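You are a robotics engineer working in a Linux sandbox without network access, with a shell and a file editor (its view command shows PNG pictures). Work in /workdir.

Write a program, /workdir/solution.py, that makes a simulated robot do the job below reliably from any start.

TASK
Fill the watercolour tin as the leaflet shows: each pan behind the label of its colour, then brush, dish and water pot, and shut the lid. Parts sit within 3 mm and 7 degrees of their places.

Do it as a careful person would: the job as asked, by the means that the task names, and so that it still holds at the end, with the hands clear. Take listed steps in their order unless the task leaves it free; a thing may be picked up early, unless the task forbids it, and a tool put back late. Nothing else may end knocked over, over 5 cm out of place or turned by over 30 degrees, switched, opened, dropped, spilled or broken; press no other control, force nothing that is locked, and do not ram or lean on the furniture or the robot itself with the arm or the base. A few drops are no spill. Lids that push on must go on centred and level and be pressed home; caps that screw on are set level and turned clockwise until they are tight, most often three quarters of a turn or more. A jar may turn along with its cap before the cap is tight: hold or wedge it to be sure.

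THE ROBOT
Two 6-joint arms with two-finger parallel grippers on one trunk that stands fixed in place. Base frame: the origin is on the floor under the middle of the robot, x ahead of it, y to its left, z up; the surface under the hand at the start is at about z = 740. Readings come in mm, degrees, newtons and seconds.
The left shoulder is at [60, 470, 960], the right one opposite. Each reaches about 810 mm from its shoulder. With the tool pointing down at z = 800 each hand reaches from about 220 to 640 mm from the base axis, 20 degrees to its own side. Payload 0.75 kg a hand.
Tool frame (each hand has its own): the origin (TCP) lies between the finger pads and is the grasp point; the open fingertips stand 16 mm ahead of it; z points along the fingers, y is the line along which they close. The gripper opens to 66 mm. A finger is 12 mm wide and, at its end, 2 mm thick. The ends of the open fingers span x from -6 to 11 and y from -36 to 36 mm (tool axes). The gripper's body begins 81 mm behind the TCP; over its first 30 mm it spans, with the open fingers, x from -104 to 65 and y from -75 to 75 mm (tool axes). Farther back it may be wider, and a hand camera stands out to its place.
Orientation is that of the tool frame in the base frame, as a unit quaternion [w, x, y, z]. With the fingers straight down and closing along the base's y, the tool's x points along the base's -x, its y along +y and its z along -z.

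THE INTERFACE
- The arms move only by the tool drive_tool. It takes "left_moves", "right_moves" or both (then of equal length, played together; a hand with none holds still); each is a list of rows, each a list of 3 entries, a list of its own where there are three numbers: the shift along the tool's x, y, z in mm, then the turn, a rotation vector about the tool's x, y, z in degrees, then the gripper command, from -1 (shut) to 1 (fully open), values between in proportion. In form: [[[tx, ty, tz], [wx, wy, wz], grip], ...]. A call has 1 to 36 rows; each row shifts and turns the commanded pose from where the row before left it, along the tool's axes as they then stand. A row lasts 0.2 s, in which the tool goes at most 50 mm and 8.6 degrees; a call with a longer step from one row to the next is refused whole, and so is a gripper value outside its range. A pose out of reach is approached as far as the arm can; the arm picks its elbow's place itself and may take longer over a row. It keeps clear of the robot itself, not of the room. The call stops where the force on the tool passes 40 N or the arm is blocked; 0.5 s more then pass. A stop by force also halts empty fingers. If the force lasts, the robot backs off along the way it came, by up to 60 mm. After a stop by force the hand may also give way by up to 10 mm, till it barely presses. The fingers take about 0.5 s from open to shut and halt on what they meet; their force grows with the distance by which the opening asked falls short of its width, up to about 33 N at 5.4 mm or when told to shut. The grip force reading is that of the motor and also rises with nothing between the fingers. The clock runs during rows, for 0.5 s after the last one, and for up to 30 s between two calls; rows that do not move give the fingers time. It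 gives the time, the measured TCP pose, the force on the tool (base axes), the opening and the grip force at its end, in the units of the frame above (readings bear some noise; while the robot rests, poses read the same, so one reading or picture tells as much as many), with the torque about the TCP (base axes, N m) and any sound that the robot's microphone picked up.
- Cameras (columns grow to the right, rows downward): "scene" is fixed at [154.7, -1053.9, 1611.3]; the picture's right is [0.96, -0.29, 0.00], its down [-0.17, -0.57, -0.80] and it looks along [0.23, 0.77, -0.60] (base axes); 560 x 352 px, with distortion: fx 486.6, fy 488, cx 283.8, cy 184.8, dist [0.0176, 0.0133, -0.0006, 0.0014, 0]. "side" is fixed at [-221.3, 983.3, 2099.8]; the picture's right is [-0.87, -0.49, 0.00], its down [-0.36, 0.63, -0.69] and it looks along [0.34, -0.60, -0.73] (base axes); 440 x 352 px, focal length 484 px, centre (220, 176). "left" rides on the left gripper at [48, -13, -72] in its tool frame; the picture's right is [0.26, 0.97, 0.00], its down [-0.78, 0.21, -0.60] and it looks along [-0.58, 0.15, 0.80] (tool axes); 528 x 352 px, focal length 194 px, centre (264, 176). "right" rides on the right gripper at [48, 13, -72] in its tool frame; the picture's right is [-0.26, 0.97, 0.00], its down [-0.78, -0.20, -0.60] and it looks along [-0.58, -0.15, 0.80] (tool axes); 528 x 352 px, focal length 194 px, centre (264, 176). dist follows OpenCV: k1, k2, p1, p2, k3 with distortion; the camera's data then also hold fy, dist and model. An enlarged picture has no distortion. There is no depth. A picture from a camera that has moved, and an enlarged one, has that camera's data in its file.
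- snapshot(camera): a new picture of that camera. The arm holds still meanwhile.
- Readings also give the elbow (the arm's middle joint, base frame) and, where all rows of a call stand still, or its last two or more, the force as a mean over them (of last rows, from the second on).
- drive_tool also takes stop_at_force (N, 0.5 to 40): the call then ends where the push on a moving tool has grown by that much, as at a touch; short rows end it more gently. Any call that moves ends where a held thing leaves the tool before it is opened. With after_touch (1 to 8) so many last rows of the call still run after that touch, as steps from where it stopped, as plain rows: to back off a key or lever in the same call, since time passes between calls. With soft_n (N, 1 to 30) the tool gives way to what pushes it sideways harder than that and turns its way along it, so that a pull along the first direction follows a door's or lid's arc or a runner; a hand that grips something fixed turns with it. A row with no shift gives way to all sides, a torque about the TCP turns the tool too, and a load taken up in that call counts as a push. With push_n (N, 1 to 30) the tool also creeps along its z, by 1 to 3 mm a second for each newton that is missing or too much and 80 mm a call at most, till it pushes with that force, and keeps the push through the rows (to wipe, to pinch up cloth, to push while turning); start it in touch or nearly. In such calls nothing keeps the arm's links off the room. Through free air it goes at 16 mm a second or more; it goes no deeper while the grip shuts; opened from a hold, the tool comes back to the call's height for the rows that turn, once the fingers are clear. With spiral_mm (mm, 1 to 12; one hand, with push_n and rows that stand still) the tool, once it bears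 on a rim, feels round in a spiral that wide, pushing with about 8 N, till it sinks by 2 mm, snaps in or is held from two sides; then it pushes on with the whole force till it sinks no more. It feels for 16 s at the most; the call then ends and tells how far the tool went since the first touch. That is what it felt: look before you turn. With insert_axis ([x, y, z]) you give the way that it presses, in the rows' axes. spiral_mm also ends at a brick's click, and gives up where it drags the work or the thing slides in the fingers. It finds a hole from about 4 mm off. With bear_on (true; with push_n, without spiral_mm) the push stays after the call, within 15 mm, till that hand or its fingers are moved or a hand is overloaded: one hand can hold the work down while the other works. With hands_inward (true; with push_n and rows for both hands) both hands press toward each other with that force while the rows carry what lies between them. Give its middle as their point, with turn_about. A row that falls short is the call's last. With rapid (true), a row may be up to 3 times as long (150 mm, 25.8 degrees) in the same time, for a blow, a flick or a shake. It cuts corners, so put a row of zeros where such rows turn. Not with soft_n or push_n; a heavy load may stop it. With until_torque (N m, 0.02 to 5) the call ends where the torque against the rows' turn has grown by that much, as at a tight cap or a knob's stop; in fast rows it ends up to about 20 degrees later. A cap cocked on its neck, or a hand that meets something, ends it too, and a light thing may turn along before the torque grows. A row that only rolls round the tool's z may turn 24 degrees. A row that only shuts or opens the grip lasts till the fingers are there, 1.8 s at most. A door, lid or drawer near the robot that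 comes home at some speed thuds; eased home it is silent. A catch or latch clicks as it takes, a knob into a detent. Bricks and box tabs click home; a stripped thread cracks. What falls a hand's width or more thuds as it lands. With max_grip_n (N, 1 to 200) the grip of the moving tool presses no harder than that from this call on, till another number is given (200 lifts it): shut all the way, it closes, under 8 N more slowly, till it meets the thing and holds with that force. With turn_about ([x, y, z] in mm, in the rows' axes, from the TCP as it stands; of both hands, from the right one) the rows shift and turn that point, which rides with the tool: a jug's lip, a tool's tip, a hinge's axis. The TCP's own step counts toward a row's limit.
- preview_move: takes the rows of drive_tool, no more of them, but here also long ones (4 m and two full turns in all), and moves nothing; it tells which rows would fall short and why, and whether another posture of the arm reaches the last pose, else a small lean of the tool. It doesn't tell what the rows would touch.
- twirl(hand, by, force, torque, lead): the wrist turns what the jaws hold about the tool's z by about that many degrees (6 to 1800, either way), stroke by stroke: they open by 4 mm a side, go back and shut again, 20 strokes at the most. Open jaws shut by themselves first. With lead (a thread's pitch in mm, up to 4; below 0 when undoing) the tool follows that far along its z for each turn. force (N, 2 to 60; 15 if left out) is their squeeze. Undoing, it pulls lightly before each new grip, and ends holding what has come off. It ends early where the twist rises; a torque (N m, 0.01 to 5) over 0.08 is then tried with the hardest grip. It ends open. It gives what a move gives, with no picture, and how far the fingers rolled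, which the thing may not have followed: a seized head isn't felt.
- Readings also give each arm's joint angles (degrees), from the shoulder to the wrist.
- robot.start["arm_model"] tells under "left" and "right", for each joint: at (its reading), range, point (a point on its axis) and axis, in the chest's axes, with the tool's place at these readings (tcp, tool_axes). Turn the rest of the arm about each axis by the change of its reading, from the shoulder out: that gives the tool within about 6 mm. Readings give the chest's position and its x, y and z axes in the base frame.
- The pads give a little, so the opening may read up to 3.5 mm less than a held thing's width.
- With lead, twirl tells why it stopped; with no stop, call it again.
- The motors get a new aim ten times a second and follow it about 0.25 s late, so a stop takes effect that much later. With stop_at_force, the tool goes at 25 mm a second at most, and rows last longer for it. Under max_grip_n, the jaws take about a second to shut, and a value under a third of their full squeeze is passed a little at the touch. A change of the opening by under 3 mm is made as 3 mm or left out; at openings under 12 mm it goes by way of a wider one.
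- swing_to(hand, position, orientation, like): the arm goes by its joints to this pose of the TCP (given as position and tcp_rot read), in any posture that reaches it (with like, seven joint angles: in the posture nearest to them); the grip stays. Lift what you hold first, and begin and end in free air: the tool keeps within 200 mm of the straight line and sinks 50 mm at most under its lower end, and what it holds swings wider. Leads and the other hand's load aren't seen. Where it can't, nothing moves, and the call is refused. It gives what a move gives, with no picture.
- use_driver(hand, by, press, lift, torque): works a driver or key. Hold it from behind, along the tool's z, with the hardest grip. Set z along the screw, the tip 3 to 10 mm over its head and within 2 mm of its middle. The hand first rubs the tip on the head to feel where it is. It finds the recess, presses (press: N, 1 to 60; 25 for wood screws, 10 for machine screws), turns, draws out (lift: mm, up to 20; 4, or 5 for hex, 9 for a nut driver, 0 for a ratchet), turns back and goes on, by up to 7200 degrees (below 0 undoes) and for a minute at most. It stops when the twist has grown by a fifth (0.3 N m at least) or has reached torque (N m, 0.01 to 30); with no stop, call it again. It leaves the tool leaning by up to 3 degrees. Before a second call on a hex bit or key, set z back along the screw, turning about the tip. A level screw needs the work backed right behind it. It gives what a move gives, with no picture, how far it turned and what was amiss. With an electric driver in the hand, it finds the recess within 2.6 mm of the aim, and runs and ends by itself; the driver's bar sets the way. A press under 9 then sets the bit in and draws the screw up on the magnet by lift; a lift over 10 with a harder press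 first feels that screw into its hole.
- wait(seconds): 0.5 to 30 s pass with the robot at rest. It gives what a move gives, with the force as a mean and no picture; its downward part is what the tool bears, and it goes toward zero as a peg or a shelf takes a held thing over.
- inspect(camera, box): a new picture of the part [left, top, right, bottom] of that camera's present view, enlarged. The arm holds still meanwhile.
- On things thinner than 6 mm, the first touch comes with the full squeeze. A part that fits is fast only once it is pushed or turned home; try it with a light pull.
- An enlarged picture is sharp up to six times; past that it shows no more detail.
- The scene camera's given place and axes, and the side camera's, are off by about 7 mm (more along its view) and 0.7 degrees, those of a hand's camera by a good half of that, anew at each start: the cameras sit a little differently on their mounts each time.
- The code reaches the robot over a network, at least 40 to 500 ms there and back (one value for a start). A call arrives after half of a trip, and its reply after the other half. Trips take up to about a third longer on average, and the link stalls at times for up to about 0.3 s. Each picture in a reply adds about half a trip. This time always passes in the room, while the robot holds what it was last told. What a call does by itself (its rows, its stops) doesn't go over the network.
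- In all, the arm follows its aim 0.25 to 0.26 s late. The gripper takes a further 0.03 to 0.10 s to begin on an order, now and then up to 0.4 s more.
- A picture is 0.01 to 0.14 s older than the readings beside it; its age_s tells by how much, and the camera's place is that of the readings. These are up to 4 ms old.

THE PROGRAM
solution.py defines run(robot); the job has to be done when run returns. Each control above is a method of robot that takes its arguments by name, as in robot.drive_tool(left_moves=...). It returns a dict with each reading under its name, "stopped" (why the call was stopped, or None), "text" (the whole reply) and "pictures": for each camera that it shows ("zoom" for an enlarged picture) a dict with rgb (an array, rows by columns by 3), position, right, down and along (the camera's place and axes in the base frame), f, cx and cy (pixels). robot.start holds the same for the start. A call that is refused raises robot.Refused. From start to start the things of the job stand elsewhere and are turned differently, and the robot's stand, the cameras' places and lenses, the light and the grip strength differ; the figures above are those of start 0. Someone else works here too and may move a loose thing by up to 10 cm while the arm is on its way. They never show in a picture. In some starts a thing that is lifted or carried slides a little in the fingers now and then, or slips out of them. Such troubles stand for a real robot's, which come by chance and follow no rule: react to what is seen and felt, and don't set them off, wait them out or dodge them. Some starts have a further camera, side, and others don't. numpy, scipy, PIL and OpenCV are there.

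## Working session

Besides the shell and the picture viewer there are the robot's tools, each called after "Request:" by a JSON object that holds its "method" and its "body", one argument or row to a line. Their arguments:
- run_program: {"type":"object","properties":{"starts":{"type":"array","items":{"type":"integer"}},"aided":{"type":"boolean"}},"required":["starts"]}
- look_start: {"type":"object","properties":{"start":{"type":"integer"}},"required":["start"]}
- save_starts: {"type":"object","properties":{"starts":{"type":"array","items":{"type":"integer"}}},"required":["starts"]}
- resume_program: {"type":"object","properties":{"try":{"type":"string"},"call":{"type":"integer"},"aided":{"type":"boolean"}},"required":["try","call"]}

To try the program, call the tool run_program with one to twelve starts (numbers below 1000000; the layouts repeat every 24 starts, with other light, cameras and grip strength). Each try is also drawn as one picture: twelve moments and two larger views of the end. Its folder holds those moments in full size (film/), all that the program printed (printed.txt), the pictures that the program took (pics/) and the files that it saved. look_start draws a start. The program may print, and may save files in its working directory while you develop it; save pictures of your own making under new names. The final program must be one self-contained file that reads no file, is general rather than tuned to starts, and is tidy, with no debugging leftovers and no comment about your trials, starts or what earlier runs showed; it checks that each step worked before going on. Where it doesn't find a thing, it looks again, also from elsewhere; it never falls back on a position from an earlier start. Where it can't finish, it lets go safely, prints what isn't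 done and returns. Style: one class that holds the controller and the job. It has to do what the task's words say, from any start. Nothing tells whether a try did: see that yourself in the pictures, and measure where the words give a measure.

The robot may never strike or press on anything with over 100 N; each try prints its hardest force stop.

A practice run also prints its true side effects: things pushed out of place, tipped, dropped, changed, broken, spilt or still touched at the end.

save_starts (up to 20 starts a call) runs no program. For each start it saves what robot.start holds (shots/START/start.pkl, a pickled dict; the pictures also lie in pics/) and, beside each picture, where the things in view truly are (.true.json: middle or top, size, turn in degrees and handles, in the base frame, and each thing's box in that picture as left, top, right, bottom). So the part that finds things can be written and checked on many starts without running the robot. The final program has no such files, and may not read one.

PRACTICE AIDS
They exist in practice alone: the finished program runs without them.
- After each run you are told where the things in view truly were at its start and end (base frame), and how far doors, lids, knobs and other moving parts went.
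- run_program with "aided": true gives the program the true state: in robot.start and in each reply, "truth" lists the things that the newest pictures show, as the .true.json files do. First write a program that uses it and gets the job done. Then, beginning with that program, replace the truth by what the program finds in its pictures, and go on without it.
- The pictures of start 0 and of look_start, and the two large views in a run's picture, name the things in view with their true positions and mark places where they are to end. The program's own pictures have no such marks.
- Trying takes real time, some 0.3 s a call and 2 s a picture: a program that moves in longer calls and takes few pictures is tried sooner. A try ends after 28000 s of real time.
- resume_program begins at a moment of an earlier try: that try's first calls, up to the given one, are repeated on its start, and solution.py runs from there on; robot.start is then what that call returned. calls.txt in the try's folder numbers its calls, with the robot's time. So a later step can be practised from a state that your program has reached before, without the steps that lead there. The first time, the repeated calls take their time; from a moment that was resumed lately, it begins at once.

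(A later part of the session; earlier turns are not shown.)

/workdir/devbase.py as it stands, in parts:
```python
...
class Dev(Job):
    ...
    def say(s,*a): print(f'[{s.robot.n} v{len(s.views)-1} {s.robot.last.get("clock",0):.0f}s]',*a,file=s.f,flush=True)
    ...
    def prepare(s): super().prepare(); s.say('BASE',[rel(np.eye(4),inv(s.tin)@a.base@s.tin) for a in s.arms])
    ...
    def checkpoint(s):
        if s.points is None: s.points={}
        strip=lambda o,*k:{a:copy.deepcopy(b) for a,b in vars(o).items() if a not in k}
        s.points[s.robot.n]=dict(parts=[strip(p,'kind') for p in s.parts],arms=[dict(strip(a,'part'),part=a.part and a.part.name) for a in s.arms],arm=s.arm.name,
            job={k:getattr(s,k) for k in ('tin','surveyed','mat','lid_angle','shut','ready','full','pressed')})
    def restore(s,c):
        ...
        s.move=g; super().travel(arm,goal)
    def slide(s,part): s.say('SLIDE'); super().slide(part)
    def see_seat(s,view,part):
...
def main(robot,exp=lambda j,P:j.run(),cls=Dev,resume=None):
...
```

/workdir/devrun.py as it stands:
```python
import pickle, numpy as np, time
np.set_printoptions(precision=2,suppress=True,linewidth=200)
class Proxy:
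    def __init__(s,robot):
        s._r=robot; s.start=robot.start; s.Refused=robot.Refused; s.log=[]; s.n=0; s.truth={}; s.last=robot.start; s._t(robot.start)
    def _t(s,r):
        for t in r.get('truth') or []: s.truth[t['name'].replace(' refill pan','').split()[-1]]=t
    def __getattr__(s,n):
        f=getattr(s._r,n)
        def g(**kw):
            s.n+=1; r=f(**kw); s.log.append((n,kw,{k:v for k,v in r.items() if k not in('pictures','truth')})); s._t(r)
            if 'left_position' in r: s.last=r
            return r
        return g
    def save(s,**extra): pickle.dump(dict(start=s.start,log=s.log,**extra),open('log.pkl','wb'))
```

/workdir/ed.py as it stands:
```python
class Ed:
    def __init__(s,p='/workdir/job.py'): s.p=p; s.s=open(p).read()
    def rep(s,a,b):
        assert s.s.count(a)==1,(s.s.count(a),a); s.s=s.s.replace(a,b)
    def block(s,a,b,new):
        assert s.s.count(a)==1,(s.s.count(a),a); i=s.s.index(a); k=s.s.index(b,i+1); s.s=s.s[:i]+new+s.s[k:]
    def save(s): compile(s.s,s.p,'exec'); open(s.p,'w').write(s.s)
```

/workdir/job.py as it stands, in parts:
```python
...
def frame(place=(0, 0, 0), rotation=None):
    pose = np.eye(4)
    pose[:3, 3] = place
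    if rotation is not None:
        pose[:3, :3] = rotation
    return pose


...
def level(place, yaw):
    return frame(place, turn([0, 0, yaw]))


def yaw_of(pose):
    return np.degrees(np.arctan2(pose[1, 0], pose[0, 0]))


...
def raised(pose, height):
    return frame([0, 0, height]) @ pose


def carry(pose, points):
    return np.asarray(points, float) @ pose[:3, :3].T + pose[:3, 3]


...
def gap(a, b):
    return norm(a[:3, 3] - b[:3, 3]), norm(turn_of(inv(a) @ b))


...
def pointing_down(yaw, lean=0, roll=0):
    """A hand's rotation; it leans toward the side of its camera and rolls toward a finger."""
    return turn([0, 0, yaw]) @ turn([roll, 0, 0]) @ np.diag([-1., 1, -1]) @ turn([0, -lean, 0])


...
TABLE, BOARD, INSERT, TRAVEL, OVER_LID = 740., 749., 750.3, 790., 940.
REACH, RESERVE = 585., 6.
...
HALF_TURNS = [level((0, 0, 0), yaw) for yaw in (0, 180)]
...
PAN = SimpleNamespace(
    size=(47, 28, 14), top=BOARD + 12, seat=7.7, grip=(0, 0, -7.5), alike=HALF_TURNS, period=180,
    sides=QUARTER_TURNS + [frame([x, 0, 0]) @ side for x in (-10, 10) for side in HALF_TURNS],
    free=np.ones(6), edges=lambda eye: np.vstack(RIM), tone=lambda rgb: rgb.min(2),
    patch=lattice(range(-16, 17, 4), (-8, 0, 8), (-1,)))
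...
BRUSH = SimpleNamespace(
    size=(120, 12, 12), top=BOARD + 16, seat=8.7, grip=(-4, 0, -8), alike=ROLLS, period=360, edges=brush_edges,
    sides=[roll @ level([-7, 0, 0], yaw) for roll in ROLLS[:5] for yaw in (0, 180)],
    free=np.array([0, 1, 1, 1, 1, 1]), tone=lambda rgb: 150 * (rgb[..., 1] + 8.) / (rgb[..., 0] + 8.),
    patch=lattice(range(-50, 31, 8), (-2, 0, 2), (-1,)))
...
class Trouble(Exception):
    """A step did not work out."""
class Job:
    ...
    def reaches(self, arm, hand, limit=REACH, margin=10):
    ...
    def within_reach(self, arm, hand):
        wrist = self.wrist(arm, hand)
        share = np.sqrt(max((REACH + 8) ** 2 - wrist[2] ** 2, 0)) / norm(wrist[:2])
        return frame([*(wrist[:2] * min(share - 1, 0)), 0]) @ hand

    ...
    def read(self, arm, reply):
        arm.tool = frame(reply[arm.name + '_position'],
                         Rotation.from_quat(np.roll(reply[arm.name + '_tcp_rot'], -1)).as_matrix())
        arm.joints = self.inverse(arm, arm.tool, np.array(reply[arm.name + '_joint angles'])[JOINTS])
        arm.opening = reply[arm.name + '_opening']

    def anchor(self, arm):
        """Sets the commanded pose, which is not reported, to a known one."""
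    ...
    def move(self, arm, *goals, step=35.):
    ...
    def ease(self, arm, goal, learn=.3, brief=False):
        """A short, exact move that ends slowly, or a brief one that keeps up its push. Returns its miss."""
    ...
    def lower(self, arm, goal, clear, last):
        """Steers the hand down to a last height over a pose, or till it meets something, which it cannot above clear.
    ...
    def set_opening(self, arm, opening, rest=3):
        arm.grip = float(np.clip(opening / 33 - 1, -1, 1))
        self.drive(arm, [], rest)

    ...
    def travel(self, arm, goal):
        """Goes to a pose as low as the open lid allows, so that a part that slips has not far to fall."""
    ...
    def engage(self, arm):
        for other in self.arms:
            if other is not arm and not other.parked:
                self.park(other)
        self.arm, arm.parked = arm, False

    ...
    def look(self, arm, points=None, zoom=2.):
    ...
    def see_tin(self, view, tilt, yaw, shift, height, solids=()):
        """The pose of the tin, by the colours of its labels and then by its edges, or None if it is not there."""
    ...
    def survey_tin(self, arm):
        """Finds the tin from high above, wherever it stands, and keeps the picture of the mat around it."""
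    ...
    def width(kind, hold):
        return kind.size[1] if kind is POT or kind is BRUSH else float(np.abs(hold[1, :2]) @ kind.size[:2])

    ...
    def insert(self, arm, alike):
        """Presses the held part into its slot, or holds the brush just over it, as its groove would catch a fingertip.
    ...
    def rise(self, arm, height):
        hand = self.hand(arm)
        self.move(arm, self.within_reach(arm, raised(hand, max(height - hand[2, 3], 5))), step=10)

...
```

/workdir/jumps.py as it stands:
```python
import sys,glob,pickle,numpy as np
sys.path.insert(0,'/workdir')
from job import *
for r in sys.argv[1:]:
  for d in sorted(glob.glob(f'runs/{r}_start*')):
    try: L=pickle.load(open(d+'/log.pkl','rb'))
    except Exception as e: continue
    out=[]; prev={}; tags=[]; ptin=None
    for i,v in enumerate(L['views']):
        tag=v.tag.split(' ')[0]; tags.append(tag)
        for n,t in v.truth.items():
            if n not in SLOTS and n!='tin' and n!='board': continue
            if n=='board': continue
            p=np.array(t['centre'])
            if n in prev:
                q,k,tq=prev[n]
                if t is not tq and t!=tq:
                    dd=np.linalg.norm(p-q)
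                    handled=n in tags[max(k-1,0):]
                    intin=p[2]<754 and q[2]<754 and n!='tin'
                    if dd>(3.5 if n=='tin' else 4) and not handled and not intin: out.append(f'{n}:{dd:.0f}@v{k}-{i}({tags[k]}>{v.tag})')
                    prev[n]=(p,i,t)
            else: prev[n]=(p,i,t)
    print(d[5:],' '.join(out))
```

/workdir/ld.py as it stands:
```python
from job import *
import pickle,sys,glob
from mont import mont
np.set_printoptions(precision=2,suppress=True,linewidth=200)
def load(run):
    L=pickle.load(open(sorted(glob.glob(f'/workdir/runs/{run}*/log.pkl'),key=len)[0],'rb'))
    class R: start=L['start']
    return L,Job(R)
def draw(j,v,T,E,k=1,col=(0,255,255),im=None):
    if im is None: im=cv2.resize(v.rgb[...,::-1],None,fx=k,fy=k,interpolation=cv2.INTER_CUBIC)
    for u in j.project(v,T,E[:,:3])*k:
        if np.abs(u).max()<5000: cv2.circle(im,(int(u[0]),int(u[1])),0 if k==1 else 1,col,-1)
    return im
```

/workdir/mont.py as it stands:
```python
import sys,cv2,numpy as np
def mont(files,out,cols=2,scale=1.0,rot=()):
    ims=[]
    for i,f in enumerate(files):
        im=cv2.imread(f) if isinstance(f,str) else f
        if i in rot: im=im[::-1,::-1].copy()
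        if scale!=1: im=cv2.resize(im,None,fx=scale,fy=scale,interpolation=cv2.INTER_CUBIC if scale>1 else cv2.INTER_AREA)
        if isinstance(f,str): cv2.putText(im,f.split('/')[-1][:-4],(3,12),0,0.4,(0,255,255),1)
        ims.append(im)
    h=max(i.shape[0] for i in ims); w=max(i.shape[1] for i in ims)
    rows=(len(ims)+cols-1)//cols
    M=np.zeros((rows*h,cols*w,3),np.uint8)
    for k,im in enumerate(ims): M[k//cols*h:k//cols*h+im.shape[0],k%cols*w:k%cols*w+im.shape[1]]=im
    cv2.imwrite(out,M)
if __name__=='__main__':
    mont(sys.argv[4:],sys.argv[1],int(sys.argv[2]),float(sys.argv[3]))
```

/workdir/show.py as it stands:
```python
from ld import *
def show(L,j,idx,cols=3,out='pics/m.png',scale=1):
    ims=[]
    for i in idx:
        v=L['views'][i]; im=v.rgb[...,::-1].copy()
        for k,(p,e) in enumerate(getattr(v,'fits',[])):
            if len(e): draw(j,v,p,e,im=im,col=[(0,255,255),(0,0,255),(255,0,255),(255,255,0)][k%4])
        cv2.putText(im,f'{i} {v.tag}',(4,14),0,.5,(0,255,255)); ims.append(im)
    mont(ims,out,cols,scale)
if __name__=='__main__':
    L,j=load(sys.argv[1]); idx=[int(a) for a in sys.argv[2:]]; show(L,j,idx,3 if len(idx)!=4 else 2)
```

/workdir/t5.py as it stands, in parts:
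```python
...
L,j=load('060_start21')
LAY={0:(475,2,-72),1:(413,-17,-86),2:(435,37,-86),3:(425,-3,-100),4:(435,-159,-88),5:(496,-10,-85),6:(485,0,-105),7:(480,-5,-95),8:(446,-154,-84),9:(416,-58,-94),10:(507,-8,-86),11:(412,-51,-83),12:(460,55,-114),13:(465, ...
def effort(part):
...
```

```bash
cd /workdir && cat > e1.py <<'E'
from ed import Ed
e=Ed()
e.rep("""REACH, RESERVE = 585., 6.
""","""REACH, RESERVE = 585., 6.
LEANS = (0, 8, 15, 20, 25, 30, 35, 40)
""")
e.rep("""        self.surveyed = self.mat = None
""","""        self.surveyed = self.mat = None
        self.drawn_to = np.eye(4)
""")
e.rep("""    def strain(self, arm, hand):
""","""    @staticmethod
    def grasp(place, side, lean):
        return side @ raised(frame(place, pointing_down(0, lean)), 5 * np.sin(np.radians(lean)))

    def endwise(self, kind, hold):
        \"\"\"Whether a pan is held by its ends, where a finger would lever its neighbour out of the tin.\"\"\"
        return kind is PAN and self.width(kind, hold) > 40

    def strain(self, arm, hand):
""")
e.rep("""    def crowding(self, arm, part, hand, opening):
""","""    def effort(self, part, limit=REACH):
        \"\"\"The least strain with which a hand could put a part in, had it taken it in the best way.\"\"\"
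        grasps = [self.grasp(part.kind.grip, side, lean) for side, lean in product(part.kind.sides, LEANS)]
        hands = [self.tin @ part.slot @ grasp for grasp in grasps if not self.endwise(part.kind, inv(grasp))]
        options = sorted(product(self.arms, hands), key=lambda option: self.strain(*option))
        return next((self.strain(*option) for option in options if self.reaches(*option, limit)), np.inf)

    def crowding(self, arm, part, hand, opening):
""")
e.rep("""        finisher, spots = min(self.arms, key=lambda arm: norm(
            carry(self.tin, part.slot[:3, 3] - [90 * arm.side, 0, 0]) - arm.points[1])), []
""","""        finisher = min(self.arms, key=lambda arm: norm(
            carry(self.tin, part.slot[:3, 3] - [90 * arm.side, 0, 0]) - arm.points[1]))
        detour, spots = 25 + np.clip(1.3 * self.effort(part), 10, 170) + 40 * part.relays, []
""")
e.rep("spots.append((35 + 40 * part.relays + remote","spots.append((detour + remote")
e.rep("""        options = []
        for cost, place, home in [(1000 * aside, self.tin @ part.slot, True)] + [(*spot, False) for spot in spots]:
""","""        options, reluctance = [], 1000 * aside + 50 * self.endwise(part.kind, hold)
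        for cost, place, home in [(reluctance, self.tin @ part.slot, True)] + [(*spot, False) for spot in spots]:
""")
e.rep("""product(self.arms, kind.sides, (0, 8, 15, 20, 25, 30, 35, 40), slacks):
            grasp = side @ raised(frame(kind.grip, pointing_down(0, lean)), 5 * np.sin(np.radians(lean)))
""","""product(self.arms, kind.sides, LEANS, slacks):
            grasp = self.grasp(kind.grip, side, lean)
""")
e.rep("""    # Picking and placing
""","""    # Bringing the tin within reach

    def bring_near(self):
        \"\"\"Draws the tin a little nearer if a slot is hard to reach, and farther than that only if it must.\"\"\"
        for _ in range(6):
            away = gap(self.drawn_to, self.tin)[0]
            limit = REACH if away > 25 else REACH + RESERVE
            if all(part.seated or self.effort(part, limit) < np.inf for part in self.parts):
                return
            self.draw_tin(np.clip(away, 12, 38))

    def draw_tin(self, distance):
        \"\"\"Pulls the tin toward the robot by its front wall.\"\"\"
        def cost(arm, grasp):
            hand = self.tin @ grasp
            return self.strain(arm, hand) + self.crowding(arm, None, hand, 14) + abs(grasp[0, 3]) / 4

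        grasps = [frame([x, -78, 0]) @ self.grasp((0, 0, 2), side, lean)
                  for x, side, lean in product((-76, -25, 25, 76), HALF_TURNS, LEANS)]
        arm, grasp = min(product(self.arms, grasps), key=lambda option: cost(*option))
        if cost(arm, grasp) == np.inf:
            raise Trouble('no hand reaches the tin')
        self.engage(arm)
        arm.grip = 1.
        self.travel(arm, self.within_reach(arm, raised(self.tin @ grasp, 45)))
        tin = self.see_tin(self.look(arm), .6, 3, 9, 1.2)
        if tin is None or gap(tin, self.tin)[0] > 20:
            self.survey_tin(arm)
            return
        self.tin, arm.grip, pull = tin, 14 / 33 - 1, frame([-distance, 0, 0])
        self.ease(arm, raised(tin @ grasp, 10))
        if self.lower(arm, tin @ grasp, 4, 0) > 2:
            raise Trouble('the fingers did not get down beside the wall of the tin')
        self.drawn_to = pull @ tin
        try:
            self.set_opening(arm, 0)
            self.move(arm, pull @ self.hand(arm), step=4)
        finally:
            self.set_opening(arm, 14)
        self.tin = self.drawn_to
        self.rise(arm, TRAVEL)
        self.survey_tin(arm)

    # Picking and placing
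""")
e.rep("""        length, margins, part.seated, part.rest = 2.3 if part.seated else 1.8, [], False, None
""","""        length, margins, part.seated, part.rest = 2.3 if part.seated else 1.8, [], False, None
        part.in_tin, part.colour = True, np.array(part.paint)
""")
e.rep("""        if part.seated:
            return
        if part.kind is BRUSH and part.rest""","""        if part.seated:
            return
        self.bring_near()
        if part.kind is BRUSH and part.rest""")
e.save()
E
python e1.py; awk 'length>120' job.py
cat > t6.py <<'E'
from t5 import *
for k,(x,y,yaw) in LAY.items():
    o=[]
    for dx in (8,0,-38):
        j.tin=level([x+dx,y,INSERT],yaw); t=time.time(); r=[j.effort(p) for p in j.parts]; o.append(f'{max(r[:10]):3.0f} {r[10]:3.0f} {r[11]:3.0f} {r[12]:3.0f}')
    print(f'{k:2} {x} {y:4} {yaw:4}',' | '.join(o),f'{time.time()-t:.2f}s')
E
python t6.py
```

```text
 0 475    2  -72  56   9  56  20 |  28   9  41  20 |   8   0  21  15 0.06s
 1 413  -17  -86   1   9   9   0 |   1   9   9   0 |   1   1   1   0 0.05s
 2 435   37  -86   9   1  57  15 |   9   1  42   8 |   1   1  16   0 0.06s
 3 425   -3 -100   9  12   9   0 |   9  12   9   0 |   2   2   1   0 0.05s
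 4 435 -159  -88   2  10   1   0 |   2   1   1   0 |   2   1   1   0 0.05s
 5 496  -10  -85  57  23  57  15 |  42  19  57  15 |  16  14  21   8 0.07s
 6 485    0 -105 inf  28  26   8 |  28  24  21   6 |  16  15   9   0 0.06s
 7 480   -5  -95  21  23  42   8 |  21  20  27   8 |   9  14  16   0 0.06s
 8 446 -154  -84   2  10   0   0 |   2  10   0   0 |   2   2   0   0 0.05s
 9 416  -58  -94   9  19   1   0 |   7  19   1   0 |   1  11   1   0 0.06s
10 507   -8  -86  72  26 inf  20 |  57  23  72  15 |  21  14  26   8 0.07s
11 412  -51  -83   9  14   1   0 |   7   9   1   0 |   1   1   1   0 0.05s
12 460   55 -114  15  16  26   8 |  15  13  20   8 |   3  11  15   0 0.06s
13 465  -99 -113  26  23   1   0 |  21  19   1   0 |  15  13   0   0 0.06s
14 480   -6  -79  26  14  41  15 |  21  14  41  15 |  16   9  21   8 0.07s
15 403   54 -110   3   3  15   0 |   3   3  15   0 |   2   2   8   0 0.06s
16 489    6  -74  71  14  71  25 |  71  13  71  25 |  10   1  26  15 0.06s
17 460  -65  -83  17  23   9   0 |  16  23   9   0 |   2  14   1   0 0.05s
18 448   57  -91  16   2  57  15 |  16   2  42  15 |   7   1  16   8 0.06s
19 463   -5  -85  21  14  26   8 |  16  14  26   8 |   9   9  16   0 0.06s
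20 517  -57  -69 inf  31  41  25 | inf  31  41  20 |  15  18  20  15 0.06s
21 535   -1  -86 inf  36 inf  41 | inf  26 inf  25 |  42  20  72  15 0.07s
22 480   30  -86  27  14 inf  20 |  22  11 inf  20 |   9   1  42   8 0.06s
23 378 -113  -86   2   1   1   0 |   2   1   1   0 |   1   1   1   0 0.05s
```

```bash
cd /workdir && python - <<'E'
s=open('devbase.py').read()
s=s.replace("    def slide(s,part):","    def draw_tin(s,d):\n        t=s.tag; s.tag='draw'; s.say('DRAW',round(d),s.tin[:3,3].round(1),round(yaw_of(s.tin),1),s.robot.truth.get('tin',{}).get('centre'))\n        try: super().draw_tin(d)\n        finally: s.tag=t\n    def slide(s,part):")
s=s.replace("('tin','surveyed','mat',","('tin','surveyed','drawn_to','mat',")
open('devbase.py','w').write(s)
E
cat > solution.py <<'E'
import sys; sys.path.insert(0,'/workdir')
from devbase import *
def exp(j,P):
    for a in j.arms: j.anchor(a)
    j.prepare(); j.checkpoint()
    f=j.move
    def g(arm,*a,**k):
        f(arm,*a,**k); j.say('   move',j.hand(arm)[:3,3].round(1),arm.opening,P.last[arm.name+'_contact_force'])
        if j.tag=='draw': j.look(arm)
    j.move=g
    j.draw_tin(38); j.draw_tin(12); j.draw_tin(38)
def run(robot): main(robot,exp)
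E
```

```text
(no output)
```

Request:
{"method": "run_program", "body": {
  "starts": [20,21],
  "aided": true
}}

```text
start 20: the program ran to its end; ended at 159 s after 86 calls; force stops 0; side effects: none; picture: runs/061_start20/film.png
truly, at the start (base frame, mm): watercolour tin middle [517.0, -57.0, 747.0], turned -69.0 degrees; teal refill pan middle [365.0, 276.0, 756.0], turned -96.0 degrees; red refill pan middle [356.0, 192.0, 756.0], turned -96.0 degrees; white refill pan middle [427.0, 269.0, 756.0], turned -96.0 degrees; yellow refill pan middle [418.0, 186.0, 756.0], turned -96.0 degrees; brown refill pan middle [490.0, 279.0, 756.0], turned 26.0 degrees; pink refill pan middle [484.0, 158.0, 756.0], turned -150.0 degrees; blue refill pan middle [550.0, 256.0, 756.0], turned -96.0 degrees; orange refill pan middle [559.0, 167.0, 756.0], turned 150.0 degrees; green refill pan middle [450.0, -274.0, 756.0], turned -100.0 degrees; purple refill pan middle [436.0, -357.0, 756.0], turned -100.0 degrees; travel brush middle [628.0, -342.0, 760.0], turned -9.0 degrees; small blue dish middle [537.0, -289.0, 756.0], turned -100.0 degrees; little water pot middle [523.0, -372.0, 758.0], turned -100.0 degrees; pan board middle [453.0, 224.0, 744.0], turned -96.0 degrees; brush board middle [535.0, -331.0, 749.0], turned -100.0 degrees
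truly, at the end (base frame, mm): watercolour tin middle [442.0, -64.0, 747.0], turned -71.0 degrees; teal refill pan middle [365.0, 276.0, 756.0], turned -96.0 degrees; red refill pan middle [356.0, 192.0, 756.0], turned -96.0 degrees; white refill pan middle [427.0, 269.0, 756.0], turned -96.0 degrees; yellow refill pan middle [418.0, 186.0, 756.0], turned -96.0 degrees; brown refill pan middle [490.0, 279.0, 756.0], turned 26.0 degrees; pink refill pan middle [484.0, 158.0, 756.0], turned -150.0 degrees; blue refill pan middle [550.0, 256.0, 756.0], turned -96.0 degrees; orange refill pan middle [559.0, 167.0, 756.0], turned 150.0 degrees; green refill pan middle [450.0, -274.0, 756.0], turned -100.0 degrees; purple refill pan middle [436.0, -357.0, 756.0], turned -100.0 degrees; travel brush middle [628.0, -342.0, 760.0], turned -9.0 degrees; small blue dish middle [537.0, -289.0, 756.0], turned -100.0 degrees; little water pot middle [523.0, -372.0, 758.0], turned -100.0 degrees; folded yellow t-shirt middle [481.0, 511.0, 792.0], turned -90.0 degrees; folded yellow t-shirt middle [487.0, 505.0, 771.0], turned -89.0 degrees
truly, parts that move: watercolour tin lid turns from 0 (shut) to 135 (open) degrees: 135 at the start, 135 to 135 on the way, 135 at the end
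real 75s cpu 28s

start 21: the program ran to its end; ended at 152 s after 73 calls; force stops 0; side effects: none; picture: runs/061_start21/film.png
truly, at the start (base frame, mm): watercolour tin middle [535.0, -1.0, 747.0], turned -86.0 degrees; teal refill pan middle [373.0, 278.0, 756.0], turned 24.0 degrees; red refill pan middle [399.0, 206.0, 756.0], turned -81.0 degrees; white refill pan middle [447.0, 298.0, 756.0], turned -81.0 degrees; yellow refill pan middle [460.0, 216.0, 756.0], turned -81.0 degrees; brown refill pan middle [508.0, 308.0, 756.0], turned -81.0 degrees; pink refill pan middle [521.0, 225.0, 756.0], turned -81.0 degrees; blue refill pan middle [569.0, 318.0, 756.0], turned -81.0 degrees; orange refill pan middle [582.0, 235.0, 756.0], turned -81.0 degrees; green refill pan middle [388.0, -216.0, 756.0], turned -97.0 degrees; purple refill pan middle [365.0, -315.0, 756.0], turned 28.0 degrees; travel brush middle [568.0, -276.0, 760.0], turned -6.0 degrees; small blue dish middle [476.0, -227.0, 756.0], turned -97.0 degrees; little water pot middle [474.0, -317.0, 758.0], turned -57.0 degrees; pan board middle [484.0, 262.0, 744.0], turned -81.0 degrees; brush board middle [475.0, -269.0, 749.0], turned -97.0 degrees
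truly, at the end (base frame, mm): watercolour tin middle [412.0, 6.0, 747.0], turned -84.0 degrees; teal refill pan middle [373.0, 278.0, 756.0], turned 24.0 degrees; red refill pan middle [399.0, 206.0, 756.0], turned -81.0 degrees; white refill pan middle [447.0, 298.0, 756.0], turned -81.0 degrees; yellow refill pan middle [460.0, 216.0, 756.0], turned -81.0 degrees; brown refill pan middle [508.0, 308.0, 756.0], turned -81.0 degrees; pink refill pan middle [521.0, 225.0, 756.0], turned -81.0 degrees; blue refill pan middle [569.0, 318.0, 756.0], turned -81.0 degrees; orange refill pan middle [582.0, 235.0, 756.0], turned -81.0 degrees; green refill pan middle [388.0, -216.0, 756.0], turned -97.0 degrees; purple refill pan middle [365.0, -315.0, 756.0], turned 28.0 degrees; travel brush middle [568.0, -276.0, 760.0], turned -6.0 degrees; small blue dish middle [476.0, -227.0, 756.0], turned -97.0 degrees; little water pot middle [474.0, -317.0, 758.0], turned -57.0 degrees; watercolour tin lid middle [557.0, 21.0, 802.0], turned to 135.0 degrees (shut 0.0, open 135.0); brush board middle [475.0, -269.0, 749.0], turned -97.0 degrees
truly, parts that move: watercolour tin lid turns from 0 (shut) to 135 (open) degrees: 135 at the start, 134.5 to 135 on the way, 135 at the end
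real 72s cpu 28s
```

```bash
cd /workdir && for s in 20 21; do awk '/DRAW/,0' runs/061_start$s/trace.txt | cut -c1-220; done
```

```text
[40 v17 83s] DRAW 38 [522.1 -56.8 750.2] -68.7 [517.0, -57.0, 747.0]
[41 v17 91s]    move [329.7 449.9 962.1] 66.0 [-1.6, -0.4, -1.2]
[43 v18 95s]    move [441.2 -63.8 805.2] 66.0 [-5.6, -7.4, 0.8]
[45 v20 95s]   tin draw_tin OK 455 0.98 0.33 [-1.   0.   0.5] [-0.   0.1 -0.1] z750.7 tilt0.2
[46 v20 98s]   ease draw_tin z762.8 [1.1 0.8 3. ] [-5.8, -5.4, -0.1] 
[52 v20 103s]   lower -0.8 last 0 (0.3 1.3 -0.5|3) (-1.2 -0.3 -2.1|2) (0.1 -1.2 -0.3|2) (0.7 -0.6 0.9|2) (0.2 -0.8 0.1|2)
[58 v21 114s]   tin survey_tin OK 774 0.95 0.26 [ 5.4  2.2 -0.3] [-0.  -0.1 -0.8] z750.4 tilt0.1
[58 v21 114s] SURVEY right [487.8 -60.1 750.4] -69.5 lid 135 TRUE [482.0, -60.0, 747.0] -70.0 135.0
[58 v21 114s] DRAW 12 [487.8 -60.1 750.4] -69.5 [482.0, -60.0, 747.0]
[60 v22 119s]   tin draw_tin OK 440 0.96 0.34 [-1.3  0.2  0.2] [ 0.   0.1 -0.1] z750.6 tilt0.1
[61 v22 122s]   ease draw_tin z762.6 [-1.4 -1.2 -1.8] [-0.3, -0.8, -1.6] 
[66 v22 126s]   lower 0.2 last 0 (0.3 0.9 1.7|2) (0.1 0.7 1.0|2) (-0.6 0.1 1.3|2) (-0.3 0.2 1.5|3)
[72 v23 136s]   tin survey_tin OK 753 0.93 0.25 [ 3.6  4.4 -0.1] [ 0.  -0.1 -0.2] z750.5 tilt0.1
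[72 v23 136s] SURVEY right [480.9 -60.7 750.4] -69.9 lid 135 TRUE [475.0, -61.0, 747.0] -70.0 135.0
[72 v23 136s] DRAW 38 [480.9 -60.7 750.4] -69.9 [475.0, -61.0, 747.0]
[74 v24 140s]   tin draw_tin OK 441 0.98 0.34 [-0.9 -0.3  0.2] [-0. -0. -0.] z750.6 tilt0.1
[75 v24 144s]   ease draw_tin z762.6 [-0.3 -0.6  1. ] [0.7, 1.4, -0.5] 
[80 v24 148s]   lower 0.1 last 0 (1.2 0.9 -0.5|2) (0.6 1.1 1.0|2) (0.6 -0.7 -0.3|3) (-0.5 -0.3 -0.1|1)
[86 v25 159s]   tin survey_tin OK 760 0.93 0.25 [ 5.2  3.2 -0.1] [ 0.   0.  -0.5] z750.5 tilt0.1
[86 v25 159s] SURVEY right [447.2 -63.7 750.5] -70.5 lid 135 TRUE [442.0, -64.0, 747.0] -71.0 135.0
[40 v17 88s] DRAW 38 [537.1  -6.1 751.3] -85.9 [535.0, -1.0, 747.0]
[41 v17 96s]    move [459.5  13.  805.6] 66.1 [-10.2, 12.2, 0.3]
[43 v19 96s]   tin draw_tin FAIL 76 0.16 0.04  z750.3 tilt0.1
[45 v20 100s]   tin survey_tin OK 700 0.9 0.27 [ -8.7 -83.6  -0.8] [ 0.2 -0.1  0.9] z750.7 tilt0.3
[45 v20 100s] SURVEY left [453.1  -3.4 750.5] -85.1 lid 135 TRUE [451.0, 1.0, 747.0] -85.0 134.5
[45 v20 100s] DRAW 12 [453.1  -3.4 750.5] -85.1 [451.0, 1.0, 747.0]
[47 v21 105s]   tin draw_tin OK 516 0.97 0.32 [ 0.3  0.4 -0.1] [-0.  -0.1 -0. ] z750.4 tilt0.2
[48 v21 109s]   ease draw_tin z762.3 [ 0.1 -0.4  0.2] [1.7, -3.8, -0.3] 
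[53 v21 114s]   lower -0.7 last 0 (1.6 -2.0 1.6|1) (1.1 -1.5 2.7|2) (-0.4 0.9 0.2|2) (-0.3 0.4 -0.9|3)
[59 v22 125s]   tin survey_tin OK 691 0.92 0.22 [-1.6  4.2 -0.2] [0.  0.2 0.4] z750.4 tilt0.3
[59 v22 125s] SURVEY left [445.6  -1.8 750.3] -84.7 lid 135 TRUE [444.0, 3.0, 747.0] -85.0 135.0
[59 v22 125s] DRAW 38 [445.6  -1.8 750.3] -84.7 [444.0, 3.0, 747.0]
[61 v23 130s]   tin draw_tin OK 508 0.97 0.31 [-0.2  0.7  0.1] [-0.  -0.2  0. ] z750.4 tilt0.2
[62 v23 133s]   ease draw_tin z762.3 [-2.   1.3  0. ] [-4.8, 7.8, -0.3] 
[67 v23 140s]   lower -0.3 last 0 (-0.9 0.3 0.0|2) (-0.1 0.7 -0.8|2) (-0.8 2.1 -2.7|2) (0.2 -0.9 -0.8|-0)
[73 v24 152s]   tin survey_tin OK 695 0.93 0.22 [-3.8  5.3 -0. ] [0.1 0.3 0.7] z750.5 tilt0.4
[73 v24 152s] SURVEY left [413.2   2.7 750.4] -84.0 lid 135 TRUE [412.0, 6.0, 747.0] -84.0 135.0
```

```bash
cd /workdir && python show.py 061_start21 16 17 18 20 && python - <<'E'
import sys; sys.path.insert(0,'/workdir')
from ld import *
L,j=load('061_start21')
for i,v in enumerate(L['views'][12:22],12): print(i,v.call,v.tag,v.arm,v.hand[:3,3].round(),v.truth['tin']['centre'],v.truth['tin']['yaw'])
for k in (39,40,41): n,kw,r=L['log'][k]; print(k+1,n,r.get('clock'),r.get('text','')[:600])
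E
python jumps.py 060; ls runs/061_start21/film
```

```text
12 29 scan look_from_above right [424. -42. 982.] [535.0, -1.0, 747.0] -86.0
13 31 scan look_from_above right [425. -43. 979.] [535.0, -1.0, 747.0] -86.0
14 33 scan look_from_above right [ 392. -300.  929.] [535.0, -1.0, 747.0] -86.0
15 35 scan look_from_above right [ 530. -301.  934.] [535.0, -1.0, 747.0] -86.0
16 38 scan look_from_above left [392. 291. 928.] [535.0, -1.0, 747.0] -86.0
17 40 scan look_from_above left [532. 291. 930.] [535.0, -1.0, 747.0] -86.0
18 42 draw g left [459.  13. 806.] [451.0, 1.0, 747.0] -85.0
19 43 draw draw_tin left [459.  13. 806.] [451.0, 1.0, 747.0] -85.0
20 45 draw look_from_above left [424.  34. 964.] [451.0, 1.0, 747.0] -85.0
21 47 draw draw_tin left [374.  15. 803.] [451.0, 1.0, 747.0] -85.0
40 inspect None 1.50 times; it has an f, cx and cy of its own
41 drive_tool 95.9 clock: 95.9
left_position: [458.0, 13.9, 818.9]
left_tcp_rot: [0.053, 0.695, 0.717, -0.012]
left_contact_force: [-10.2, 12.2, 0.3]
left_mean force: [-10.64, 12.27, 0.1]
left_ft_torque: [-0.07, -0.07, -0.02]
left_opening: 66.1
left_grasp_force: 0.1
left_joint angles: [48.6, 58.8, 0.0, 40.2, 0.8, 74.8, -39.8]
left_elbow: [250.0, 254.0, 1064.0]
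right_position: [317.6, -437.9, 968.6]
right_tcp_rot: [0.03, 0.008, 0.999, -0.009]
right_contact_force: [1.6, 0.0, 0.4]
right_mean force: [1.66, 0.54, -0.1]
right_ft_torque: [-0.04, -0.03, 0.04]
right_opening: 66.1
right_grasp_force: 0.0
right_joint angles
42 snapshot None taken
060_start20 tin:5@v69-83(brown>white see_slot)
060_start21 tin:5@v77-81(green>green see_slot) tin:4@v81-115(green>white see_slot)
00_0s.png
01_15s.png
02_30s.png
03_38s.png
04_53s.png
05_68s.png
06_88s.png
07_105s.png
08_118s.png
09_125s.png
10_142s.png
11_152s.png
```

View /workdir/runs/061_start21/film.png

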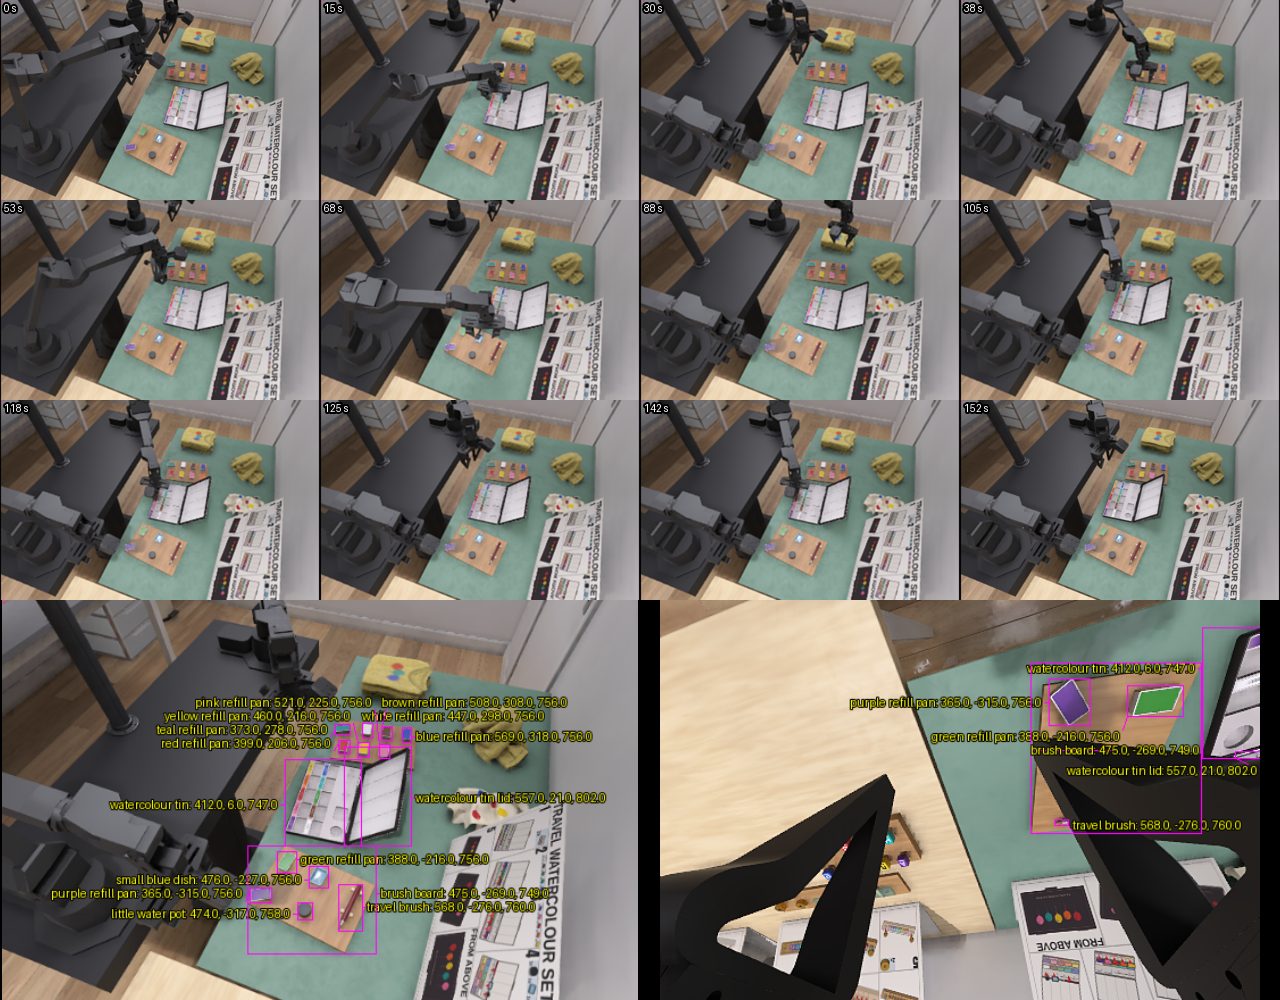

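```bash
cd /workdir && sed -i 's/self.draw_tin(np.clip(away, 12, 38))/self.draw_tin(np.clip(away, 14, 42))/' job.py && cat > solution.py <<'E'
import sys; sys.path.insert(0,'/workdir')
from devbase import *
def exp(j,P):
    j.run()
def run(robot): main(robot,exp,resume=('060_start20',599))
E
```

```text
(no output)
```

Request:
{"method": "resume_program", "body": {
  "try": "060_start20",
  "call": 599,
  "aided": true
}}

```text
start 20: the program ran to its end; ended at 1096 s after 142 calls; force stops 0; side effects: none; picture: runs/062_start20/film.png
truly, at the start (base frame, mm): watercolour tin middle [517.0, -57.0, 747.0], turned -69.0 degrees; teal refill pan middle [365.0, 276.0, 756.0], turned -96.0 degrees; red refill pan middle [356.0, 192.0, 756.0], turned -96.0 degrees; white refill pan middle [427.0, 269.0, 756.0], turned -96.0 degrees; yellow refill pan middle [418.0, 186.0, 756.0], turned -96.0 degrees; brown refill pan middle [490.0, 279.0, 756.0], turned 26.0 degrees; pink refill pan middle [484.0, 158.0, 756.0], turned -150.0 degrees; blue refill pan middle [550.0, 256.0, 756.0], turned -96.0 degrees; orange refill pan middle [559.0, 167.0, 756.0], turned 150.0 degrees; green refill pan middle [450.0, -274.0, 756.0], turned -100.0 degrees; purple refill pan middle [436.0, -357.0, 756.0], turned -100.0 degrees; travel brush middle [628.0, -342.0, 760.0], turned -9.0 degrees; small blue dish middle [537.0, -289.0, 756.0], turned -100.0 degrees; little water pot middle [523.0, -372.0, 758.0], turned -100.0 degrees; pan board middle [453.0, 224.0, 744.0], turned -96.0 degrees; brush board middle [535.0, -331.0, 749.0], turned -100.0 degrees
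truly, at the end (base frame, mm): watercolour tin middle [479.0, -48.0, 747.0], turned -70.0 degrees; teal refill pan middle [461.0, -1.0, 751.0], turned -70.0 degrees; red refill pan middle [435.0, -64.0, 751.0], turned -70.0 degrees; white refill pan middle [513.0, -144.0, 751.0], turned -70.0 degrees; yellow refill pan middle [401.0, 31.0, 751.0], turned -70.0 degrees; brown refill pan middle [496.0, -96.0, 751.0], turned -70.0 degrees; pink refill pan middle [452.0, -112.0, 751.0], turned 110.0 degrees; blue refill pan middle [443.0, 46.0, 751.0], turned -70.0 degrees; orange refill pan middle [418.0, -17.0, 751.0], turned 110.0 degrees; green refill pan middle [478.0, -48.0, 751.0], turned -69.0 degrees; purple refill pan middle [471.0, -159.0, 751.0], turned 110.0 degrees; travel brush middle [508.0, 26.0, 753.0], turned 21.0 degrees; small blue dish middle [543.0, -70.0, 751.0], turned -70.0 degrees; little water pot middle [562.0, -123.0, 753.0], turned -78.0 degrees; folded yellow t-shirt middle [481.0, 511.0, 792.0], turned -90.0 degrees; folded yellow t-shirt middle [487.0, 505.0, 771.0], turned -89.0 degrees
truly, parts that move: watercolour tin lid turns from 0 (shut) to 135 (open) degrees: 135 at the start, -0 to 135 on the way, -0 at the end
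brown: it is not where it was
Done.
real 118s cpu 39s
```

```bash
cd /workdir && awk '/INSTALL/,0' runs/062_start20*/trace.txt | grep -v "see_hold\|  seat " | cut -c1-220 | head -70
```

```text
[634 v20 921s] INSTALL brown
[637 v21 930s]   tin see_slot OK 285 0.98 0.34 [ 1.  -0.3 -0.3] [-0.1 -0.1  0. ] z750.4 tilt0.2
[639 v22 933s]   tin see_slot OK 281 0.96 0.39 [ 0.  -0.2 -0.2] [-0. -0.  0.] z750.2 tilt0.2
[639 v22 933s]  NOT HOME brown [1.4 0.1 3.2] [-0.1 -8.2  0.6] TRUE [532.0, -96.0, 754.0] tilt 8 off [2.2 0.7] dyaw 1.0 tin [514.0, -46.0] -69.0
[639 v22 933s] DRAW 42 [519.1 -45.8 750. ] -69.1 [514.0, -46.0, 747.0]
[641 v23 937s]   tin draw_tin OK 304 0.96 0.38 [-1.   1.   0.2] [0.1 0.  0. ] z750.2 tilt0.1
[642 v23 940s]   ease draw_tin z762.2 [ 0.3 -0.4  0.8] [-5.7, -6.7, -0.3] 
[648 v23 946s]   lower -0.8 last 0 (1.1 1.0 -0.1|2) (0.2 -0.2 -0.6|2) (0.2 0.0 0.0|3) (1.2 1.1 1.3|2) (0.9 0.6 0.5|11)
[654 v24 956s]   tin survey_tin OK 445 0.87 0.25 [ 6.   5.3 -0.8] [ 0.3 -0.  -0.2] z749.3 tilt0.3
[654 v24 956s] SURVEY right [484.7 -48.2 749.4] -69.3 lid 135 TRUE [479.0, -48.0, 747.0] -70.0 135.0
[654 v24 956s]  plan 0 160.7 ('right', 15, -90) 54.00000000000001 0.1s
[654 v24 956s]  plan 47 144.6 ('right', 15, -90) 54.00000000000001 0.1s
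[656 v25 961s]   part see_loose 49 0.38 0.14 [-7.1 -5.7 -1.8] [-0.2  0.1 -0.7] z758.3
[656 v25 961s]   part see_loose 49 0.38 0.14 [-4.4 -3.5 -0.4] [-0.  -0.   2.5] z753.6
[656 v25 961s]   part see_loose 39 0.3 0.15 [-3.9 -5.4 -3. ] [-1.7  0.6 -0.9] z757.6
[656 v25 961s] TROUBLE it is not where it was 53.9
[658 v25 964s] INSTALL brown
[660 v26 967s]   tin see_slot OK 276 0.95 0.3 [-1.  -0.7  1. ] [-0.4  0.1 -0.4] z750.4 tilt0.2
[662 v27 970s]   tin see_slot OK 273 0.84 0.33 [ 0.3  0.  -0.3] [ 0.1 -0.2 -0. ] z750.3 tilt0.2
[662 v27 970s]  NOT HOME brown [1.3 0.3 3.1] [ 0.2 -8.2  0. ] TRUE [496.0, -98.0, 754.0] tilt 8 off [1.9 0.7] dyaw 0.0 tin [479.0, -48.0] -70.0
[662 v27 970s]  plan 0 17.2 ('right', 8, 0) 35.000000000000014 0.0s
[664 v28 974s]   part see_loose 128 1.0 0.38 [-1.3  0.3 -0.2] [-0.2  0.7  0.3] z760.6
[665 v28 977s]   ease take z768.7 [1.2 0.1 2.7] [-8.5, -8.6, -0.6] 
[666 v29 977s]   part see_loose 127 0.99 0.37 [ 0.3  0.1 -0. ] [ 0.3 -0.1 -0.1] z760.6
[667 v29 980s]   ease take z753.9 [0.4 1.4 2.3] [-8.5, -8.1, -0.2] 
[669 v29 981s]   lower 0.5 last 0 (0.5 0.8 0.5|-3)
[675 v32 986s]   tin see_both OK 217 0.9 0.31 [-0.7  0.5  0.9] [0.2 0.2 0.2] z750.9 tilt0.0
[677 v32 991s]   ease insert z768.6 [-0.5 -0.   0.9] [-3.6, -3.1, -0.9] 
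[679 v34 991s]   tin see_both OK 174 0.91 0.32 [ 0.3 -0.7 -0.4] [-0.2 -0.  -0. ] z750.6 tilt0.2
[688 v34 999s]   lower 1.1 last -3.5 (1.5 0.6 -0.1|3) (-0.0 -0.8 -1.4|2) (-0.8 0.6 -0.2|1) (-0.6 0.1 -1.2|2) (0.7 0.6 -0.2|2) (0.8 0.1 0.9|3) (1.1 0.5 3.4|8) (1.4 1.2 5.6|13)
[691 v34 1004s]   LETGO calls 3 rose 37.3 at [-0.5  1.5  1.2] tilt 9
[692 v35 1004s]   tin see_slot OK 303 0.89 0.35 [-0.3  0.9  0.1] [-0.   0.1 -0. ] z750.5 tilt0.2
[692 v35 1004s]  HOME brown [0.2 0.6 0.1] [-0.   0.  -0.1] TRUE [496.0, -95.0, 751.0] tilt 0 off [-0.9  1.7] dyaw 0.0 tin [479.0, -48.0] -70.0
[692 v35 1004s] REVIEW
[693 v36 1004s]   tin see_slot OK 329 0.91 0.36 [ 0.  -0.1 -0.1] [ 0.  0. -0.] z750.4 tilt0.2
[693 v36 1004s]  HOME white [-0.1  0.4  0.3] [0.1 0.  0.2] TRUE [513.0, -143.0, 751.0] tilt 0 off [-0.9  1.3] dyaw 0.0 tin [479.0, -48.0] -70.0
[694 v37 1004s]   tin see_slot OK 327 0.9 0.36 [ 0.  -0.  -0.1] [0. 0. 0.] z750.2 tilt0.2
[696 v38 1009s]   tin see_slot OK 329 0.98 0.37 [ 0.2 -0.5 -0.2] [ 0.3 -0.2 -0. ] z750.2 tilt0.1
[696 v38 1009s]  HOME purple [0.1 0.4 0.2] [ 0.   0.  -0.1] TRUE [471.0, -159.0, 751.0] tilt 0 off [-0.2  1.3] dyaw 0.0 tin [479.0, -48.0] -70.0
[697 v39 1009s]   tin see_slot OK 299 0.98 0.31 [-0.1 -0.1 -0.1] [-0. -0. -0.] z750.2 tilt0.1
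[697 v39 1009s]  HOME pot [-0.   0.2 -0. ] [-0.1 -0.1  0. ] TRUE [562.0, -122.0, 753.0] tilt 0 off [-1.3  0.9] dyaw -8.0 tin [479.0, -48.0] -70.0
[698 v40 1009s]   tin see_slot OK 343 0.98 0.37 [-0.   0.1 -0.1] [ 0.1 -0.  -0. ] z750.0 tilt0.2
[698 v40 1009s]  HOME brown [-0.   0.7  0.1] [-0.1 -0.1 -0.1] TRUE [496.0, -95.0, 751.0] tilt 0 off [-0.9  1.7] dyaw 0.0 tin [479.0, -48.0] -70.0
[699 v41 1009s]   tin see_slot OK 368 0.99 0.38 [-0.1 -0.  -0. ] [-0. -0.  0.] z750.1 tilt0.2
[699 v41 1009s]  HOME pink [-0.2 -0.3 -0.1] [-0.  -0.  -0.1] TRUE [452.0, -111.0, 751.0] tilt 0 off [-0.9 -0.1] dyaw 0.0 tin [479.0, -48.0] -70.0
[700 v42 1009s]   tin see_slot OK 343 0.98 0.37 [-0.1  0.  -0.1] [-0. -0. -0.] z750.0 tilt0.2
[700 v42 1009s]  HOME dish [0.3 0.9 0.6] [0.2 0.1 0.1] TRUE [543.0, -69.0, 751.0] tilt 0 off [-0.5  1.2] dyaw 0.0 tin [479.0, -48.0] -70.0
[701 v43 1009s]   tin see_slot OK 370 0.98 0.37 [-0. -0. -0.] [ 0. -0.  0.] z750.0 tilt0.2
[703 v44 1015s]   tin see_slot OK 253 0.89 0.37 [0.8 0.6 0.1] [-0.3  0.1 -0. ] z749.9 tilt0.2
[703 v44 1015s]  HOME green [-0.1  0.3  0.1] [ 0.  -0.   0.1] TRUE [478.0, -48.0, 751.0] tilt 0 off [-0.3  0.9] dyaw 1.0 tin [479.0, -48.0] -70.0
[704 v45 1015s]   tin see_slot OK 283 0.88 0.36 [ 0.1 -0.1 -0. ] [-0.   0.1  0.1] z749.9 tilt0.2
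[706 v46 1018s]   tin see_slot OK 368 0.93 0.35 [-0.4  0.4  0.4] [0.3 0.  0.1] z750.2 tilt0.2
[706 v46 1018s]  HOME red [-0.  -0.1 -0. ] [-0. -0. -0.] TRUE [435.0, -63.0, 751.0] tilt 0 off [-1.   0.3] dyaw 0.0 tin [479.0, -48.0] -70.0
[707 v47 1018s]   tin see_slot OK 333 0.96 0.37 [-0.   0.  -0.2] [-0.1  0.   0. ] z750.0 tilt0.1
[707 v47 1018s]  HOME teal [ 0.8  0.6 -0.2] [ 0.  -0.1  0. ] TRUE [461.0, -1.0, 751.0] tilt 0 off [0.6 1. ] dyaw 0.0 tin [479.0, -48.0] -70.0
[708 v48 1018s]   tin see_slot OK 340 0.97 0.38 [-0.   0.  -0.1] [-0. -0.  0.] z750.0 tilt0.1
[708 v48 1018s]  HOME orange [ 0.8  0.3 -0.2] [ 0.  -0.1 -0.1] TRUE [418.0, -16.0, 751.0] tilt 0 off [-0.   0.4] dyaw 0.0 tin [479.0, -48.0] -70.0
[711 v49 1029s]   tin see_slot OK 166 0.88 0.37 [ 1.3 -0.1  0.3] [ 0.  -0.1 -0. ] z750.0 tilt0.2
[711 v49 1029s]   part verify 144 1.0 0.34 [0.3 0.1 1.4] [0.  0.4 0.1] z760.3
[711 v49 1029s]  HOME brush [0.3 0.1 1.4] [0.  0.4 0.1] TRUE [508.0, 26.0, 753.0] tilt 90 off [0.5 0.8] dyaw 1.0 tin [479.0, -48.0] -70.0
[712 v50 1029s]   tin see_slot OK 121 0.95 0.37 [-0.2 -0.1 -0.2] [0.  0.1 0. ] z749.9 tilt0.1
[714 v51 1034s]   tin see_slot OK 402 0.97 0.32 [-2.1 -0.5  0.3] [-0.2  0.1 -0.1] z750.4 tilt0.1
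[714 v51 1034s]  HOME blue [0.2 0.4 0.1] [0.  0.  0.1] TRUE [443.0, 47.0, 751.0] tilt 0 off [0.2 0.5] dyaw 0.0 tin [479.0, -48.0] -70.0
[715 v52 1034s]   tin see_slot OK 417 0.98 0.31 [ 0.1  0.1 -0.1] [ 0.1 -0.   0. ] z750.3 tilt0.1
[715 v52 1034s]  HOME yellow [ 0.8  0.4 -0. ] [-0.1  0.1 -0.2] TRUE [401.0, 31.0, 751.0] tilt 0 off [0.9 0.5] dyaw 0.0 tin [479.0, -48.0] -70.0
[715 v52 1034s] CLOSE
[717 v53 1038s]   face False (81, 0.6) 0.4s
[717 v53 1038s]   tin survey_tin OK 451 0.94 0.29 [ 3.1  2.  -1.2] [-0.2  0.5  0.2] z749.9 tilt0.5
[717 v53 1038s] SURVEY left [486.7 -48.9 749.1] -69.3 lid 135 TRUE [479.0, -48.0, 747.0] -70.0 135.0
[717 v53 1038s] RAISE
```

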